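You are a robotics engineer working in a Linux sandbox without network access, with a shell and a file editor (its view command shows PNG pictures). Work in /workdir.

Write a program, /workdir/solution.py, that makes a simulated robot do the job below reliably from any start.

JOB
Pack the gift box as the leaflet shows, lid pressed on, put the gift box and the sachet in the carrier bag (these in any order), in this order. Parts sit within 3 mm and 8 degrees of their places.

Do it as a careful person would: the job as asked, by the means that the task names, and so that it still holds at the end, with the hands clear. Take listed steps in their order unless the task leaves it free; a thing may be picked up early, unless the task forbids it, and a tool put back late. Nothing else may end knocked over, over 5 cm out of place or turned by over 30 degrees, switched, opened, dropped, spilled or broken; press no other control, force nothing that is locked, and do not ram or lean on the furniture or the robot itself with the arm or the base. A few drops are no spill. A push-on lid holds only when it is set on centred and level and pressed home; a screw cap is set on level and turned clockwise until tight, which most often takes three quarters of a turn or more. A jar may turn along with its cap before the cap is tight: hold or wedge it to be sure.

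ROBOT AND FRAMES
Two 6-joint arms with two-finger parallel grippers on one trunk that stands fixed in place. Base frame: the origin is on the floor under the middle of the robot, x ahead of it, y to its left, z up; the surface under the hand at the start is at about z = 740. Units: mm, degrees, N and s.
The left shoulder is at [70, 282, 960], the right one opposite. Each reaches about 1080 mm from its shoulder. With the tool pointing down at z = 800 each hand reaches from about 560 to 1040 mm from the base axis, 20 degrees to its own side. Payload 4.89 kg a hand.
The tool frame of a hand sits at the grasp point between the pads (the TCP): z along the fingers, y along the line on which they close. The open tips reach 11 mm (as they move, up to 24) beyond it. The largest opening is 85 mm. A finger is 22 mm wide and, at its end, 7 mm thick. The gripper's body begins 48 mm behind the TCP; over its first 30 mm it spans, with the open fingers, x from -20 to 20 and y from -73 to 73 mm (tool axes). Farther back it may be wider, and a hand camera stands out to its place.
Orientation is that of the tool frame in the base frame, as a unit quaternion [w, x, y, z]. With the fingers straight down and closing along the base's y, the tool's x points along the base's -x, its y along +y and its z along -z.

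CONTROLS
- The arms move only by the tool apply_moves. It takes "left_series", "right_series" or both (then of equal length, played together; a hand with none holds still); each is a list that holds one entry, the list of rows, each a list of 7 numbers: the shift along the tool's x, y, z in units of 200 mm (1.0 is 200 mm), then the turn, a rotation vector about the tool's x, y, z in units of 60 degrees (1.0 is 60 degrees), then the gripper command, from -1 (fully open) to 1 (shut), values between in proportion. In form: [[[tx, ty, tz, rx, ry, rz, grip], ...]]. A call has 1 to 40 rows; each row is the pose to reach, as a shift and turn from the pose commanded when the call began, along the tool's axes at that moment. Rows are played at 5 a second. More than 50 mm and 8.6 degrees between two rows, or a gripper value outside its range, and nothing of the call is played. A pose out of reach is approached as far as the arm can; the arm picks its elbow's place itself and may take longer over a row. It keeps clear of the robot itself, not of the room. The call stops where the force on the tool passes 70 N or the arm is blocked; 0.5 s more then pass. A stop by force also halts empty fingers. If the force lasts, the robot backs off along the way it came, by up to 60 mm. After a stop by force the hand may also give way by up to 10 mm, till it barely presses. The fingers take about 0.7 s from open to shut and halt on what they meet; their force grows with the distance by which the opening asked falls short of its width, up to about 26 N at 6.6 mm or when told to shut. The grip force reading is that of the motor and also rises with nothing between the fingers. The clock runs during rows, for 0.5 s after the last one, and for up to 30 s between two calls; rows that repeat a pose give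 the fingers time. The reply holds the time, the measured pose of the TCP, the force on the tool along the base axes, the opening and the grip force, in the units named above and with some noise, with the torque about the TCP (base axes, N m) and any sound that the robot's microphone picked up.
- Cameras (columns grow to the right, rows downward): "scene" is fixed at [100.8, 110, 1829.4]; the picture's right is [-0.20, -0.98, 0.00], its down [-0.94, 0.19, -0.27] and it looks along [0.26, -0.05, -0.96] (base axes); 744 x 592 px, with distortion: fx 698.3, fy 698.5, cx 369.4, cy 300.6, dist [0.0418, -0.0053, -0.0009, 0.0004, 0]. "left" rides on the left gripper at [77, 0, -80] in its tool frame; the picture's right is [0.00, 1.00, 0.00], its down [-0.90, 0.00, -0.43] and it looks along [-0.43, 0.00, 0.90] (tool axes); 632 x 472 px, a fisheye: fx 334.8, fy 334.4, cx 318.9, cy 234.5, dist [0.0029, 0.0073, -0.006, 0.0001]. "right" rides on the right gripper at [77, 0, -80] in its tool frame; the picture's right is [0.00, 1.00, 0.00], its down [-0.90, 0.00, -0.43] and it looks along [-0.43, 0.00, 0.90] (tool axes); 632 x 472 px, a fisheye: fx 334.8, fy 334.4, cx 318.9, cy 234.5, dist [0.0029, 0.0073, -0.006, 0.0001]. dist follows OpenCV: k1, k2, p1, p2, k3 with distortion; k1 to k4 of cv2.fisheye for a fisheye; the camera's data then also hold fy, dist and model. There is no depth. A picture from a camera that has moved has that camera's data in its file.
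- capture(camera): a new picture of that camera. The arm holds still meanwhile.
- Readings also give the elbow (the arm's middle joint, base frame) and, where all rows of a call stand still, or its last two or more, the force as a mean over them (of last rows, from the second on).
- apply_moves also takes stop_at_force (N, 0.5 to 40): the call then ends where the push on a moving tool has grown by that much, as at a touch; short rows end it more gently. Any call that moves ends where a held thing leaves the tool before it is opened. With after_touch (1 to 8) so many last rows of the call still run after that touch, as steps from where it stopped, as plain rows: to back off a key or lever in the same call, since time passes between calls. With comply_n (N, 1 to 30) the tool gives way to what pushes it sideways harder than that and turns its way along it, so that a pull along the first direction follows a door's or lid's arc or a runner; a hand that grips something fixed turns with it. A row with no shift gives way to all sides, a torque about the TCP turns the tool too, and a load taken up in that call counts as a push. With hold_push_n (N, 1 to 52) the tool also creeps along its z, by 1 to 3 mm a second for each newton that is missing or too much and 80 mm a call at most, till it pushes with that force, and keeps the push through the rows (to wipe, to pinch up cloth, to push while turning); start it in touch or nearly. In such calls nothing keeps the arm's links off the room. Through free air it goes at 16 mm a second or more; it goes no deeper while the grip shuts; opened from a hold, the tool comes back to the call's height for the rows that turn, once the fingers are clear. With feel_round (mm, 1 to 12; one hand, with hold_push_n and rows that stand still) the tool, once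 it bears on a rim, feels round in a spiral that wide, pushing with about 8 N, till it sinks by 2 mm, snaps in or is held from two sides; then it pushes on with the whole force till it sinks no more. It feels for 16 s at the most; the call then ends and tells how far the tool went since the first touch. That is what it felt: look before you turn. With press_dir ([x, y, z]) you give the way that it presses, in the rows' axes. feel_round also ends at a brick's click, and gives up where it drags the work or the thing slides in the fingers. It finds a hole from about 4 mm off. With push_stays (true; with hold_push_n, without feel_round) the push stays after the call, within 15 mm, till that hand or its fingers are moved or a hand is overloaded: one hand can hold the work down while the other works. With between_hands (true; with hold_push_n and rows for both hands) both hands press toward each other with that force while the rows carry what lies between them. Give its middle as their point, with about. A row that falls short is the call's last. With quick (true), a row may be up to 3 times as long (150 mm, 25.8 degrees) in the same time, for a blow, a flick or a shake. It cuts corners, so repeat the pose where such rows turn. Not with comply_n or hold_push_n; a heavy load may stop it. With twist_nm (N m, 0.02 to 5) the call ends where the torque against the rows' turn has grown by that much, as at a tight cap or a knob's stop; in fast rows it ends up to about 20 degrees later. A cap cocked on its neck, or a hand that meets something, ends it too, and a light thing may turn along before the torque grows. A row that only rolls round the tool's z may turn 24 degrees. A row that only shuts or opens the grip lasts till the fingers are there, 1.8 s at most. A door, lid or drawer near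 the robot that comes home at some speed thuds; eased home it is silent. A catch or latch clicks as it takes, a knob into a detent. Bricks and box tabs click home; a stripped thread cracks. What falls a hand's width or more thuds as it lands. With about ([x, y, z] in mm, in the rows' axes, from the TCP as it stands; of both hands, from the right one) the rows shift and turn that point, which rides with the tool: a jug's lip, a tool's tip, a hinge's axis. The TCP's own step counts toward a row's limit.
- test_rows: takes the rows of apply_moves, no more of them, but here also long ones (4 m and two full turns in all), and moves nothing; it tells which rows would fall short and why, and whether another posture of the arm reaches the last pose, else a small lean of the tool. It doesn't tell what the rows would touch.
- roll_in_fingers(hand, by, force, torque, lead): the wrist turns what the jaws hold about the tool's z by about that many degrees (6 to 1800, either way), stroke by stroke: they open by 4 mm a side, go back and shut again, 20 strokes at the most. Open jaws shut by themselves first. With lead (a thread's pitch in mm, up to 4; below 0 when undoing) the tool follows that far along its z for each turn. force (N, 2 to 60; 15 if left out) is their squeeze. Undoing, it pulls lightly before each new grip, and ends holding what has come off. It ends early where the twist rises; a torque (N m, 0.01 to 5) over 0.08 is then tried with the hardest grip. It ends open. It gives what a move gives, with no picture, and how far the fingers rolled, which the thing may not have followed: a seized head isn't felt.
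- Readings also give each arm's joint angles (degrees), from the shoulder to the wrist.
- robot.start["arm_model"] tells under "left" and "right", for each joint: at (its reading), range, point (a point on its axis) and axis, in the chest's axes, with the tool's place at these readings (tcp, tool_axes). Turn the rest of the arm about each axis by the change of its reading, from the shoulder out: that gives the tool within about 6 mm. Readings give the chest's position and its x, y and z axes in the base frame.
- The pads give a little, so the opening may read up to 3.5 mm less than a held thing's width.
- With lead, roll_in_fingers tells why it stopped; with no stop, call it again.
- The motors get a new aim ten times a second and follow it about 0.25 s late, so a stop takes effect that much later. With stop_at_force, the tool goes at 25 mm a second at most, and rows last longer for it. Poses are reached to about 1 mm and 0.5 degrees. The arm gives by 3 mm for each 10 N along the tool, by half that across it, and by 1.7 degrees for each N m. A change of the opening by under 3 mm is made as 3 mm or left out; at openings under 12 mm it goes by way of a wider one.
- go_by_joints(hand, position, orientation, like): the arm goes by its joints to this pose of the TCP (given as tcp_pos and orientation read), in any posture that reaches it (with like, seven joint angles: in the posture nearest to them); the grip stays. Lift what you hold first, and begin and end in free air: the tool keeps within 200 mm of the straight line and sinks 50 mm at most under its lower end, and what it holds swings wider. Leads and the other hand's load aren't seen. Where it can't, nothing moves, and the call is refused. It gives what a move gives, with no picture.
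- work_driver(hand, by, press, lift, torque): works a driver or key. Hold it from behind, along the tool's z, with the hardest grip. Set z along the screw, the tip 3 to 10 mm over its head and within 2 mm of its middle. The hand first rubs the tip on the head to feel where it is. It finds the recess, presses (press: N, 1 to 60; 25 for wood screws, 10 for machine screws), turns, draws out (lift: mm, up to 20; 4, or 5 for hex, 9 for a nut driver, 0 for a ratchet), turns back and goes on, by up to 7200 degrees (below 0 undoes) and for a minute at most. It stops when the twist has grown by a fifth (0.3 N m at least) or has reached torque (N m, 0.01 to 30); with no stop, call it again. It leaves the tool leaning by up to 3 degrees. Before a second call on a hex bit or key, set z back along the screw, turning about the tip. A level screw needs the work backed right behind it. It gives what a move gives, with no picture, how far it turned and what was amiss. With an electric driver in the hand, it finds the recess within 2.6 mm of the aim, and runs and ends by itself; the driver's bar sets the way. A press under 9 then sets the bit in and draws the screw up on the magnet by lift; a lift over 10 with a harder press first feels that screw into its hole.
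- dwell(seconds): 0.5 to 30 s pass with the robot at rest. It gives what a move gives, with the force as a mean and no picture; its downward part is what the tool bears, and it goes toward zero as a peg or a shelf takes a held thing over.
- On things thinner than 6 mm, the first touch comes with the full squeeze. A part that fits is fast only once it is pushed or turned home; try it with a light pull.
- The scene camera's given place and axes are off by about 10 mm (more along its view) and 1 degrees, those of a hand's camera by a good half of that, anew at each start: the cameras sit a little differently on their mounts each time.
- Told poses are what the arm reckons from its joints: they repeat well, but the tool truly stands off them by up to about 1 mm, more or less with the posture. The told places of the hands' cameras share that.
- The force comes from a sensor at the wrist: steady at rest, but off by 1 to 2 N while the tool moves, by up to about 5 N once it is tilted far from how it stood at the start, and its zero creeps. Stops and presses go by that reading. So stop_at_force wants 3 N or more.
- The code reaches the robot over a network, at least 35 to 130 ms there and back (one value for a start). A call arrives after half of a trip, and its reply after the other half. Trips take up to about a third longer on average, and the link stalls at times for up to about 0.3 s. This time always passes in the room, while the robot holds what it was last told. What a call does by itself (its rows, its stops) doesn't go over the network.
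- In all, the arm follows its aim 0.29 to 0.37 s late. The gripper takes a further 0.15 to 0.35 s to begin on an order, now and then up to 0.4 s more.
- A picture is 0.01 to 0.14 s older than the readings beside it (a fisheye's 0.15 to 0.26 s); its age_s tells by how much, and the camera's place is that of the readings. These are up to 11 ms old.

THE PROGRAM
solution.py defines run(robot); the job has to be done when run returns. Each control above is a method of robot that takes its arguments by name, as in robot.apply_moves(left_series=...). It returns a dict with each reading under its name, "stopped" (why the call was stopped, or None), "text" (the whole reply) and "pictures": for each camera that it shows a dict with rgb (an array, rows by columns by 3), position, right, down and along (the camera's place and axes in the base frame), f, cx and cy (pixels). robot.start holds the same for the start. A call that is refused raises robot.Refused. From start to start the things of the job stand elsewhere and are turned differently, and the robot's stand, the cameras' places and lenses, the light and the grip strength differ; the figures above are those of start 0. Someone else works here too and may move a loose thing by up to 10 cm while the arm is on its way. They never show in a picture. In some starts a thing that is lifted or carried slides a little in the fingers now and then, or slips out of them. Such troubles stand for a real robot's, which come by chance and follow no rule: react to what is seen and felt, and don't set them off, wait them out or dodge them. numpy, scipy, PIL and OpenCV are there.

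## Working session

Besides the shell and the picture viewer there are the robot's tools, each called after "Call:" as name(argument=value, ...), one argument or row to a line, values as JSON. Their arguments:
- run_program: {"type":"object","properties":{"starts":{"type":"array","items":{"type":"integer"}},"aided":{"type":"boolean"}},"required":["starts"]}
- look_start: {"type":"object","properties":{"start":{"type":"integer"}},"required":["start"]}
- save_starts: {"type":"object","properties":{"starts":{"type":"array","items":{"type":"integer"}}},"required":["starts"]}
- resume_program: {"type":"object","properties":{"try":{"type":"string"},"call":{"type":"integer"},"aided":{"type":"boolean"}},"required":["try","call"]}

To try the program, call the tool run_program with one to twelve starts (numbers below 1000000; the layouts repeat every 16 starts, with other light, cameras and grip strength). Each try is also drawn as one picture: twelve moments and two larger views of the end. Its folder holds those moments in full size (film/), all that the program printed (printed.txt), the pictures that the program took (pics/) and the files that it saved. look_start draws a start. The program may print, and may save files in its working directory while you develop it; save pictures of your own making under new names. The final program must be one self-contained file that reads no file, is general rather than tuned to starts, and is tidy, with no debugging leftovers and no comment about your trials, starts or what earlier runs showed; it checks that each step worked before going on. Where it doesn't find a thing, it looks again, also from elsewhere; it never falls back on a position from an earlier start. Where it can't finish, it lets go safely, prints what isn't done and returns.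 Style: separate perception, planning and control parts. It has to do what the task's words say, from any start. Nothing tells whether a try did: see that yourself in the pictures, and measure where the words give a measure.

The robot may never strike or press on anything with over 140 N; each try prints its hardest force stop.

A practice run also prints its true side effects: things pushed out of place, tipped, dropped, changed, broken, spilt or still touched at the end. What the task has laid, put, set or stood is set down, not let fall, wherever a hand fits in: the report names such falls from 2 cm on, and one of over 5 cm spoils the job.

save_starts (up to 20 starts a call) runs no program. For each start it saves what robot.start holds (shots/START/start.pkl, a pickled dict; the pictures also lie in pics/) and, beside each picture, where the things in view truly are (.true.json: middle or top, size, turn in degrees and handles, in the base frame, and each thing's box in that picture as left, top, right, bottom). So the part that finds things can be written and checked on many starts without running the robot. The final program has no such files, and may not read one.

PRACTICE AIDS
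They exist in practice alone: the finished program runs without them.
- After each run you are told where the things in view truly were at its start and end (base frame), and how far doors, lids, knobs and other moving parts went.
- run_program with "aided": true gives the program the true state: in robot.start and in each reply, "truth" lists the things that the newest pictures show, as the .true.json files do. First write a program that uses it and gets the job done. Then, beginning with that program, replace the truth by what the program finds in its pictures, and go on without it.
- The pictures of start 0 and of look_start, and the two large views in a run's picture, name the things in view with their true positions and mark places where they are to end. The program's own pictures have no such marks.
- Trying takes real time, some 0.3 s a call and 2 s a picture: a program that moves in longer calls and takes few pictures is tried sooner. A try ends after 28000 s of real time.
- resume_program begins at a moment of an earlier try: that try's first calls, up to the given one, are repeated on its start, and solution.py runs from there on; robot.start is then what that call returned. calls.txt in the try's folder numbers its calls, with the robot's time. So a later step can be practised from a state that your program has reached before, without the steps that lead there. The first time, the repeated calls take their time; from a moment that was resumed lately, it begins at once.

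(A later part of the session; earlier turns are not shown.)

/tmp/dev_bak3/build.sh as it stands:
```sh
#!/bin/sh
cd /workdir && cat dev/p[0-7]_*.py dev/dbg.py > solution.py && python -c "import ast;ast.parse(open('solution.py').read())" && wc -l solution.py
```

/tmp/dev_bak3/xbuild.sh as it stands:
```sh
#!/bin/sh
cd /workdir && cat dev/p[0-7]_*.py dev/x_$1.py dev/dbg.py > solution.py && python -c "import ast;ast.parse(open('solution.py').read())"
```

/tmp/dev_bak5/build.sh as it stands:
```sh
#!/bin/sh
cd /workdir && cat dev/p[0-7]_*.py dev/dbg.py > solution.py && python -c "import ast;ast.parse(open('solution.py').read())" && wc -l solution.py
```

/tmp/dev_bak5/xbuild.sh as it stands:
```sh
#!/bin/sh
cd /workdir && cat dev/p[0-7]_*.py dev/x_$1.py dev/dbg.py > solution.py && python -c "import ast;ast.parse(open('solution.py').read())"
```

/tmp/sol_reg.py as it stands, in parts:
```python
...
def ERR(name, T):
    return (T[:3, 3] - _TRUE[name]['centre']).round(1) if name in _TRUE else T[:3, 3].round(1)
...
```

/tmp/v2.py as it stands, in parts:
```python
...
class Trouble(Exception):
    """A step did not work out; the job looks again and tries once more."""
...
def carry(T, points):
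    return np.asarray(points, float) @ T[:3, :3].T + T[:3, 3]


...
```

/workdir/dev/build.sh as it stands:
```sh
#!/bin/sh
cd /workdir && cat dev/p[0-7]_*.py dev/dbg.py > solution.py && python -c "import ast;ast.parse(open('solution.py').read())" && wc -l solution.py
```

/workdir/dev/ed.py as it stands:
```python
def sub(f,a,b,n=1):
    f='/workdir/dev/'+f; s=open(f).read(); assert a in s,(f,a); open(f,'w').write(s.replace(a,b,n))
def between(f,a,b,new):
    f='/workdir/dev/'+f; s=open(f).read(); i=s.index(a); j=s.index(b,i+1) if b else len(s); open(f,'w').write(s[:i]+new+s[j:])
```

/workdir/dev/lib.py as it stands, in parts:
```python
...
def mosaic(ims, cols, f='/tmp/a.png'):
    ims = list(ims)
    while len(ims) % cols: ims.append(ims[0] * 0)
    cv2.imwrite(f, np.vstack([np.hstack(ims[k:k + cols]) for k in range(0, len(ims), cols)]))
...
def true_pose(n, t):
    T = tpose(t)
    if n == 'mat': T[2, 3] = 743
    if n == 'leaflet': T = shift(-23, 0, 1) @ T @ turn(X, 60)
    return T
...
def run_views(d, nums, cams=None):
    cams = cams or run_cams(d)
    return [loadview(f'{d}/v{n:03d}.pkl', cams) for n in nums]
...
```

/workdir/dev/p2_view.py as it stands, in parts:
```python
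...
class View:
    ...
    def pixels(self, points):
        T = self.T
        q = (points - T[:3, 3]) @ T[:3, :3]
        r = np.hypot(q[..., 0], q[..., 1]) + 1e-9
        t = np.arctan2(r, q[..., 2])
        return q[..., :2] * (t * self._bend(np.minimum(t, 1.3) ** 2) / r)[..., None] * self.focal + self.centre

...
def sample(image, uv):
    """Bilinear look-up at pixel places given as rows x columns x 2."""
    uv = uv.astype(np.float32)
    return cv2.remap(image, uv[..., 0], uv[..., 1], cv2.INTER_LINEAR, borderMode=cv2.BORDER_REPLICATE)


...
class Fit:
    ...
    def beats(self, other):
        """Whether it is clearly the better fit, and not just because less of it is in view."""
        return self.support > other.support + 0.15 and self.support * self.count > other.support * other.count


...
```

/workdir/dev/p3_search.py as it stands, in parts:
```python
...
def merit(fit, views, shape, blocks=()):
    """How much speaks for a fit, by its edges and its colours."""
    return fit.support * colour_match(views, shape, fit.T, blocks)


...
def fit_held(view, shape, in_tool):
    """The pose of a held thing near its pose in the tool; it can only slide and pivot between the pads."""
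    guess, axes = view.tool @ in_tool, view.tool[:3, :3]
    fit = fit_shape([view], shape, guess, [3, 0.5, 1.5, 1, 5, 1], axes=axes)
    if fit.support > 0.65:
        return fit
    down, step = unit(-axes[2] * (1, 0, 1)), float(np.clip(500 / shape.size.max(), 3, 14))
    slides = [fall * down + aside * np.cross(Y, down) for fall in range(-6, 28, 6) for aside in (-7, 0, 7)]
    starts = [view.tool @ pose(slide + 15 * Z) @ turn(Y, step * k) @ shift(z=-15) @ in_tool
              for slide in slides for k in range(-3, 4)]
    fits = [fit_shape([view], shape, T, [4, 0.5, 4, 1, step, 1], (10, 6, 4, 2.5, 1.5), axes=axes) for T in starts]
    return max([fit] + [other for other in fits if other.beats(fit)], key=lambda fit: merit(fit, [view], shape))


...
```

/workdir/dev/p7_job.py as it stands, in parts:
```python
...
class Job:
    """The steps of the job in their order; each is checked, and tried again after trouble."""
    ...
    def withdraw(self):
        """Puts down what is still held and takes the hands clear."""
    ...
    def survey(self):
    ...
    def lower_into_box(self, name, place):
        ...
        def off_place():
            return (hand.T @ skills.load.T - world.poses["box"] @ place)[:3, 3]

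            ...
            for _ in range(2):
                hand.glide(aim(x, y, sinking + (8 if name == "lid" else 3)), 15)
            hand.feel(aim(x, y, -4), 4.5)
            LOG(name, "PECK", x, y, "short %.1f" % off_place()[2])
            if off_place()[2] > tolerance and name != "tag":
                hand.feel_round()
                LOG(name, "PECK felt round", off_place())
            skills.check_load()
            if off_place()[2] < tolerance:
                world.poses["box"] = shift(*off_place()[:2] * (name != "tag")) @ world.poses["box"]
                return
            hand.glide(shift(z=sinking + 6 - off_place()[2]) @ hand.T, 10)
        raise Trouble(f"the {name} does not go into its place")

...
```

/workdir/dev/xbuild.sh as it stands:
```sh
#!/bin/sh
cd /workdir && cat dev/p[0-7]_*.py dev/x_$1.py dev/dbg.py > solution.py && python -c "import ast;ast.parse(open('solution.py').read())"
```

View /tmp/a.png

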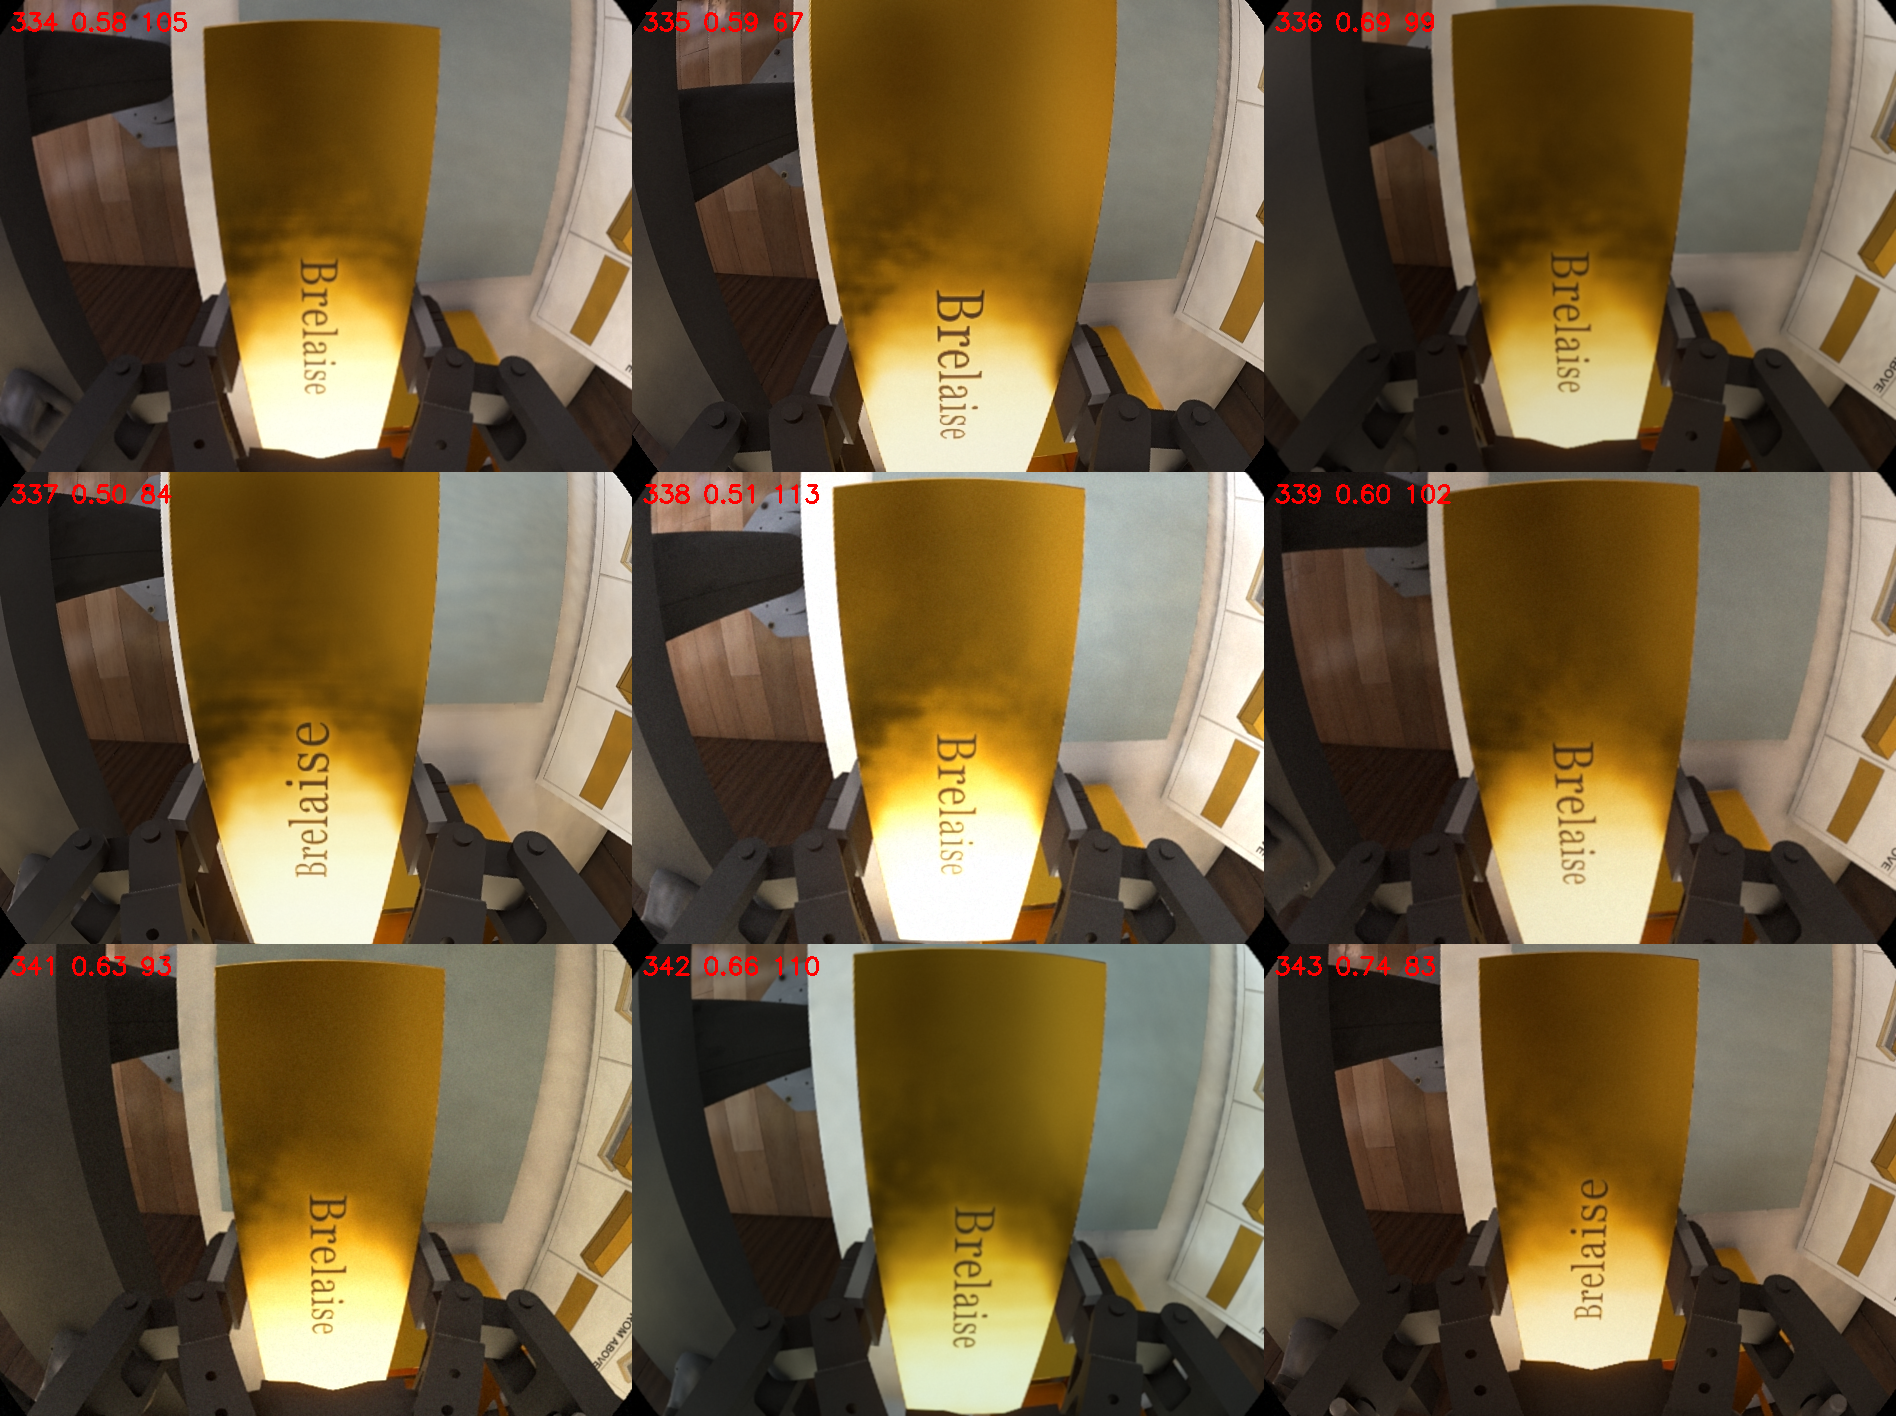

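```bash
cd /workdir && python3 - <<'E'
exec(open('/workdir/dev/ed.py').read())
sub('p3_search.py','''    return max([fit] + [other for other in fits if other.beats(fit)], key=lambda fit: merit(fit, [view], shape))
''','''    # The ends of a long thing may be out of the picture, so a shift along it needs good grounds.
    doubt = 0.015 * (shape.size.max() > 100)
    return max([fit] + [other for other in fits if other.beats(fit)],
               key=lambda fit: merit(fit, [view], shape) - doubt * np.linalg.norm((fit.T - guess)[:2, 3]))
''')
sub('p7_job.py','''            if off_place()[2] < tolerance:
''','''            if off_place()[2] < tolerance or skills.readings["snapped"]:
''')
E
for k in 0 1; do OMP_NUM_THREADS=1 timeout 500 python3 dev/t_glare.py $k > /tmp/g_$k.txt 2>&1 & done; wait; python3 - <<'E'
import numpy as np
R=[l.split() for k in (0,1) for l in open(f'/tmp/g_{k}.txt')]
for name in ('lid','box'):
    A=np.array([r[3:] for r in R if r[2]==name],float).reshape(-1,4,4); print(name,len(A))
    for j,t in enumerate(['true old','true new','slid old','slid new']):
        a=A[:,j]; good=(np.abs(a[:,1:3]).max(1)<2.8)&(np.abs(a[:,3])<2.5); acc=a[:,0]>0.4
        print('  ',t,'median s %.2f'%np.median(a[:,0]),'accepted good',(acc&good).sum(),'accepted bad',(acc&~good).sum(),'rejected',(~acc).sum())
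for r in sorted(R):
    a=np.array(r[3:],float).reshape(4,4)
    if any(x[0]>0.4 and (np.abs(x[1:3]).max()>2.8 or abs(x[3])>2.5) for x in a[[1,3]]): print(r[:3],a[[1,3]].round(1).tolist())
E
grep -h "snap" runs/0[34]*/log.txt | grep -v "^snapped" | sed 's/.*\(left\|right\) \({[^}]*}\)\{0,1\}.*\(heard[^]]*\).*/\2 \3/' | sort | uniq -c; grep -n "snap" runs/0[34]*/log.txt | grep -v ":snapped" | wc -l; for f in runs/0[34]*/log.txt; do awk -v f=$f '/=====/{st=$0} /heard.*snap/{ if (st !~ /lid/) print f, st}' $f; done
```

```text
lid 42
   true old median s 0.46 accepted good 34 accepted bad 0 rejected 8
   true new median s 0.52 accepted good 42 accepted bad 0 rejected 0
   slid old median s 0.49 accepted good 36 accepted bad 1 rejected 5
   slid new median s 0.54 accepted good 41 accepted bad 0 rejected 1
box 98
   true old median s 0.50 accepted good 86 accepted bad 0 rejected 12
   true new median s 0.54 accepted good 90 accepted bad 0 rejected 8
   slid old median s 0.51 accepted good 74 accepted bad 14 rejected 10
   slid new median s 0.55 accepted good 83 accepted bad 8 rejected 7
['036_start302', '358', 'box'] [[0.4, -0.3, -0.5, 0.6], [0.4, 0.9, -3.3, 2.6]]
['036_start309', '350', 'box'] [[0.4, 0.1, -1.0, 0.0], [0.5, 0.1, -4.2, 2.5]]
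['036_start310', '329', 'box'] [[0.4, 0.2, -1.1, 0.5], [0.5, 7.3, -2.6, 1.7]]
['037_start312', '401', 'box'] [[0.4, 0.5, -0.6, 0.4], [0.5, -0.3, -4.3, 3.5]]
['037_start317', '331', 'box'] [[0.4, -1.3, -0.5, -0.5], [0.4, 0.8, -7.3, -0.0]]
['037_start319', '385', 'box'] [[0.3, 0.2, -0.3, 0.6], [0.4, -1.0, -5.5, 3.0]]
['037_start320', '349', 'box'] [[0.4, -0.2, -1.0, -0.7], [0.5, -0.8, -2.9, 0.5]]
['037_start323', '302', 'box'] [[0.4, 0.5, -1.4, 1.1], [0.5, -1.0, -7.3, 3.0]]
     24  heard: snap'
     12 {'hold_push_n': 12} heard: snap'
     37 {'hold_push_n': 17} heard: snap'
73
```

```bash
cd /workdir && cat > dev/x_sweep.py <<'E'

def run(robot):
    job = Job(robot)
    def stop(*a): raise Trouble("stop")
    job.calibrate = stop
    for k in range(6):
        try: job.survey()
        except Trouble as t: print(k, t, [ERR(n, job.world.poses[n]) for n in ("mat", "box", "insert") if n in job.world.poses], job.skills.hand.camera.gain)
    job.withdraw()
E
sh dev/xbuild.sh sweep
```

```text
(no output)
```

Call:
run_program(
  starts=[339,345,331],
  aided=true,
)

```text
start 339: the program ran to its end; ended at 216 s after 97 calls; force stops 0; side effects: none; picture: runs/043_start339/film.png
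truly, at the start (base frame, mm): gift box middle [601.0, -104.0, 755.0], turned 83.0 degrees; black box insert middle [504.0, -123.0, 758.0], turned -92.0 degrees; mini face cream pot middle [388.0, 38.0, 766.0], turned 48.0 degrees; mini clay mask pot middle [530.0, 159.0, 766.0], turned 30.0 degrees; mini night cream pot middle [443.0, 99.0, 766.0], turned -102.0 degrees; pink guest soap middle [599.0, 65.0, 766.0], turned 64.0 degrees; small thank-you tag middle [503.0, 22.0, 766.0], turned -92.0 degrees; gold box lid middle [382.0, -151.0, 767.0], turned -102.0 degrees; carrier bag middle [531.0, -472.0, 802.0]; sachet middle [614.0, 175.0, 794.0], turned -86.0 degrees
truly, at the end (base frame, mm): gift box middle [601.0, -104.0, 755.0], turned 83.0 degrees; black box insert middle [504.0, -123.0, 758.0], turned -92.0 degrees; mini face cream pot middle [388.0, 38.0, 766.0], turned 48.0 degrees; mini clay mask pot middle [530.0, 159.0, 766.0], turned 30.0 degrees; mini night cream pot middle [443.0, 99.0, 766.0], turned -102.0 degrees; pink guest soap middle [599.0, 65.0, 766.0], turned 64.0 degrees; small thank-you tag middle [503.0, 22.0, 766.0], turned -92.0 degrees; gold box lid middle [382.0, -151.0, 767.0], turned -102.0 degrees; carrier bag middle [531.0, -472.0, 802.0]; sachet middle [614.0, 175.0, 794.0], turned -86.0 degrees; red tape gun middle [540.0, 577.0, 769.0], turned 10.0 degrees
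truly, parts that move: white carton right bottom flap turns from 90 (shut) to 0 (open) degrees: -0 at the start, -0 to -0 on the way, -0 at the end; white carton back bottom flap turns from 90 (shut) to 0 (open) degrees: 0 at the start, 0 to 0 on the way, 0 at the end; white carton right wall turns from 90 (shut) to 0 (open) degrees: 2 at the start, 2 to 2 on the way, 2 at the end; white carton back wall turns from 90 (shut) to 0 (open) degrees: 178 at the start, 178 to 178 on the way, 178 at the end
0 stop [array([ 1.1,  4.6, -8. ]), array([1.9, 3.6, 0.2]), array([0.5, 4.2, 0.2])] [0.72 0.69 0.71]
1 stop [array([ 0.2,  5.3, -8. ]), array([ 2. ,  5.6, -0.1]), array([0.3, 4.3, 0. ])] [0.72 0.69 0.71]
2 stop [array([-0.9,  5.5, -8. ]), array([0.1, 4.4, 0. ]), array([-1.2,  4. , -0. ])] [0.72 0.7  0.72]
3 stop [array([ 2.6,  5.6, -8. ]), array([1.1, 4.8, 5.8]), array([2.6, 4. , 0.1])] [0.73 0.7  0.72]
4 stop [array([ 2.1,  5. , -8. ]), array([0.9, 3.3, 4.4]), array([2. , 3.2, 0. ])] [0.75 0.72 0.73]
5 stop [array([-2.9,  5.6, -8. ]), array([-2.2,  2.8,  0. ]), array([-2.8,  4.1, -0.1])] [0.72 0.69 0.72]

start 345: the program ran to its end; ended at 221 s after 109 calls; force stops 0; side effects: none; picture: runs/043_start345/film.png
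truly, at the start (base frame, mm): gift box middle [400.0, 122.0, 755.0], turned -178.0 degrees; black box insert middle [357.0, -16.0, 758.0], turned -95.0 degrees; mini face cream pot middle [389.0, 284.0, 766.0], turned -162.0 degrees; mini clay mask pot middle [259.0, 146.0, 766.0], turned 116.0 degrees; mini night cream pot middle [512.0, 357.0, 760.0], turned -75.0 degrees; pink guest soap middle [201.0, 301.0, 748.0], turned 85.0 degrees; small thank-you tag middle [350.0, 208.0, 766.0], turned -91.0 degrees; gold box lid middle [248.0, -1.0, 767.0], turned -91.0 degrees; carrier bag middle [381.0, -272.0, 802.0]; sachet middle [414.0, 383.0, 794.0], turned -33.0 degrees; lip balm leaflet middle [589.0, 125.0, 1480.0], turned -90.0 degrees; gift box leaflet middle [619.0, 67.0, 873.0], turned -90.0 degrees
truly, at the end (base frame, mm): gift box middle [400.0, 122.0, 755.0], turned -178.0 degrees; black box insert middle [357.0, -16.0, 758.0], turned -95.0 degrees; mini face cream pot middle [389.0, 284.0, 766.0], turned -162.0 degrees; mini clay mask pot middle [259.0, 146.0, 766.0], turned 116.0 degrees; mini night cream pot middle [512.0, 357.0, 760.0], turned -75.0 degrees; pink guest soap middle [201.0, 301.0, 748.0], turned 85.0 degrees; small thank-you tag middle [350.0, 208.0, 766.0], turned -91.0 degrees; gold box lid middle [248.0, -1.0, 767.0], turned -91.0 degrees; carrier bag middle [381.0, -272.0, 802.0]; sachet middle [414.0, 383.0, 794.0], turned -33.0 degrees; red tape gun middle [390.0, 777.0, 769.0], turned 10.0 degrees
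0 stop [array([ 5.4, -0. , -8. ]), array([ 4.5, -0.7, -2.8]), array([ 4.3,  0.8, -0.5])] [1.04 1.05 1.17]
1 stop [array([ 6.3,  0.4, -8. ]), array([ 6.2, -0.4, -0.5]), array([ 4.8,  0.6, -0.4])] [0.99 0.99 1.1 ]
2 stop [array([ 5.8,  1.1, -8. ]), array([ 5.4,  0.6, -0.7]), array([ 4.6,  1.3, -0.4])] [1.03 1.03 1.15]
3 stop [array([ 6.3, -2.1, -8. ]), array([ 5.6, -3. , -0.4]), array([ 4.8, -1.9, -0.1])] [0.95 0.95 1.06]
4 stop [array([ 5.5, -1.1, -8. ]), array([ 4.7, -1.8, -2.7]), array([ 4.5, -0.4, -0.4])] [1.07 1.08 1.22]
5 stop [array([ 5.8,  2.2, -8. ]), array([ 5.6,  1.8, -0.4]), array([ 4.1,  2.2, -0.2])] [0.97 0.97 1.09]

start 331: the program ran to its end; ended at 215 s after 94 calls; force stops 0; side effects: none; picture: runs/043_start331/film.png
truly, at the start (base frame, mm): gift box middle [454.0, -8.0, 755.0], turned -83.0 degrees; black box insert middle [361.0, -32.0, 758.0], turned -90.0 degrees; mini face cream pot middle [345.0, 283.0, 766.0], turned 138.0 degrees; mini clay mask pot middle [235.0, 330.0, 763.0], turned 0.0 degrees; mini night cream pot middle [533.0, 301.0, 757.0], turned -99.0 degrees; pink guest soap middle [218.0, 114.0, 760.0], turned -71.0 degrees; small thank-you tag middle [356.0, 113.0, 766.0], turned -90.0 degrees; gold box lid middle [231.0, -47.0, 766.0], turned 77.0 degrees; carrier bag middle [381.0, -372.0, 802.0]; sachet middle [460.0, 203.0, 794.0], turned 83.0 degrees
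truly, at the end (base frame, mm): gift box middle [454.0, -8.0, 755.0], turned -83.0 degrees; black box insert middle [361.0, -32.0, 758.0], turned -90.0 degrees; mini face cream pot middle [345.0, 283.0, 766.0], turned 138.0 degrees; mini clay mask pot middle [235.0, 330.0, 763.0], turned 0.0 degrees; mini night cream pot middle [533.0, 301.0, 757.0], turned -99.0 degrees; pink guest soap middle [218.0, 114.0, 760.0], turned -71.0 degrees; small thank-you tag middle [356.0, 113.0, 766.0], turned -90.0 degrees; gold box lid middle [231.0, -47.0, 766.0], turned 77.0 degrees; carrier bag middle [381.0, -372.0, 802.0]; sachet middle [460.0, 203.0, 794.0], turned 83.0 degrees; red tape gun middle [390.0, 677.0, 769.0], turned 10.0 degrees
truly, parts that move: white carton right bottom flap turns from 90 (shut) to 0 (open) degrees: -0 at the start, -0 to -0 on the way, -0 at the end; white carton right wall turns from 90 (shut) to 0 (open) degrees: 2 at the start, 2 to 2 on the way, 2 at the end; white carton back bottom flap turns from 90 (shut) to 0 (open) degrees: 0 at the start, 0 to 0 on the way, 0 at the end; white carton back wall turns from 90 (shut) to 0 (open) degrees: 178 at the start, 178 to 178 on the way, 178 at the end; white carton right top flap turns from 90 (shut) to 0 (open) degrees: -0 at the start, -0 to -0 on the way, -0 at the end
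0 stop [array([ 3.6,  0.2, -8. ]), array([ 4.2, -1.6,  0. ]), array([ 3.7, -0.7,  0.2])] [0.9  0.91 0.98]
1 stop [array([ 2.1,  0.7, -8. ]), array([ 1.8, -1.8,  4.5]), array([ 3.2, -0.9,  0.1])] [0.93 0.93 1.  ]
2 stop [array([ 3. ,  0.9, -8. ]), array([ 1.9, -0.9,  4.4]), array([ 2.7, -0.3,  0.1])] [0.91 0.91 0.98]
3 stop [array([ 1.5, -1.4, -8. ]), array([ 3.1, -4.5,  0.1]), array([ 2.1, -3.9,  0.1])] [0.92 0.92 0.99]
4 stop [array([ 3.4, -0.9, -8. ]), array([ 3.9, -2.3,  0. ]), array([ 3.4, -1.7,  0.2])] [0.95 0.96 1.03]
5 stop [array([ 2. ,  1.7, -8. ]), array([ 1.2, -0.6,  5.5]), array([3.2, 1.5, 0.1])] [0.95 0.95 1.02]
```

```bash
cd /workdir && sh dev/build.sh && python3 - <<'E'
exec(open('/workdir/dev/lib.py').read())
d='/workdir/runs/042_start346'
L=open(d+'/log.txt').read().split('leaflet fixture')[0].split('\n')
N=[int(x.split()[0][1:]) for x in L if ' capture left' in x][-2:]
V=run_views(d,N)
t=[t for v in V for t in v.truth if t['name']=='gift box leaflet'][0]
T=true_pose('leaflet',t)
g=np.stack(np.meshgrid(np.arange(-215,215,0.3),np.arange(155,-155,-0.3),0.0),-1)[:,:,0]
ims=[sample(v.rgb.astype(np.float32),v.pixels(carry(T,g)))[...,::-1].astype(np.uint8) for v in V[:1]]
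mosaic(ims,1)
E
ls /workdir/*.png /workdir/dev/*.png 2>/dev/null | head; cat start0/pics/000_scene.json | head -c 600
```

```text
2516 solution.py
{"position": [100.8, 110.0, 1829.4], "right": [-0.1973, -0.9803, 0.0], "down": [-0.9441, 0.19, -0.2695], "along": [0.2642, -0.0532, -0.963], "f": 698.3, "cx": 369.4, "cy": 300.6, "fy": 698.5, "dist": [0.0418, -0.0053, -0.0009, 0.0004, 0], "model": "radial", "age_s": 0.119}
```

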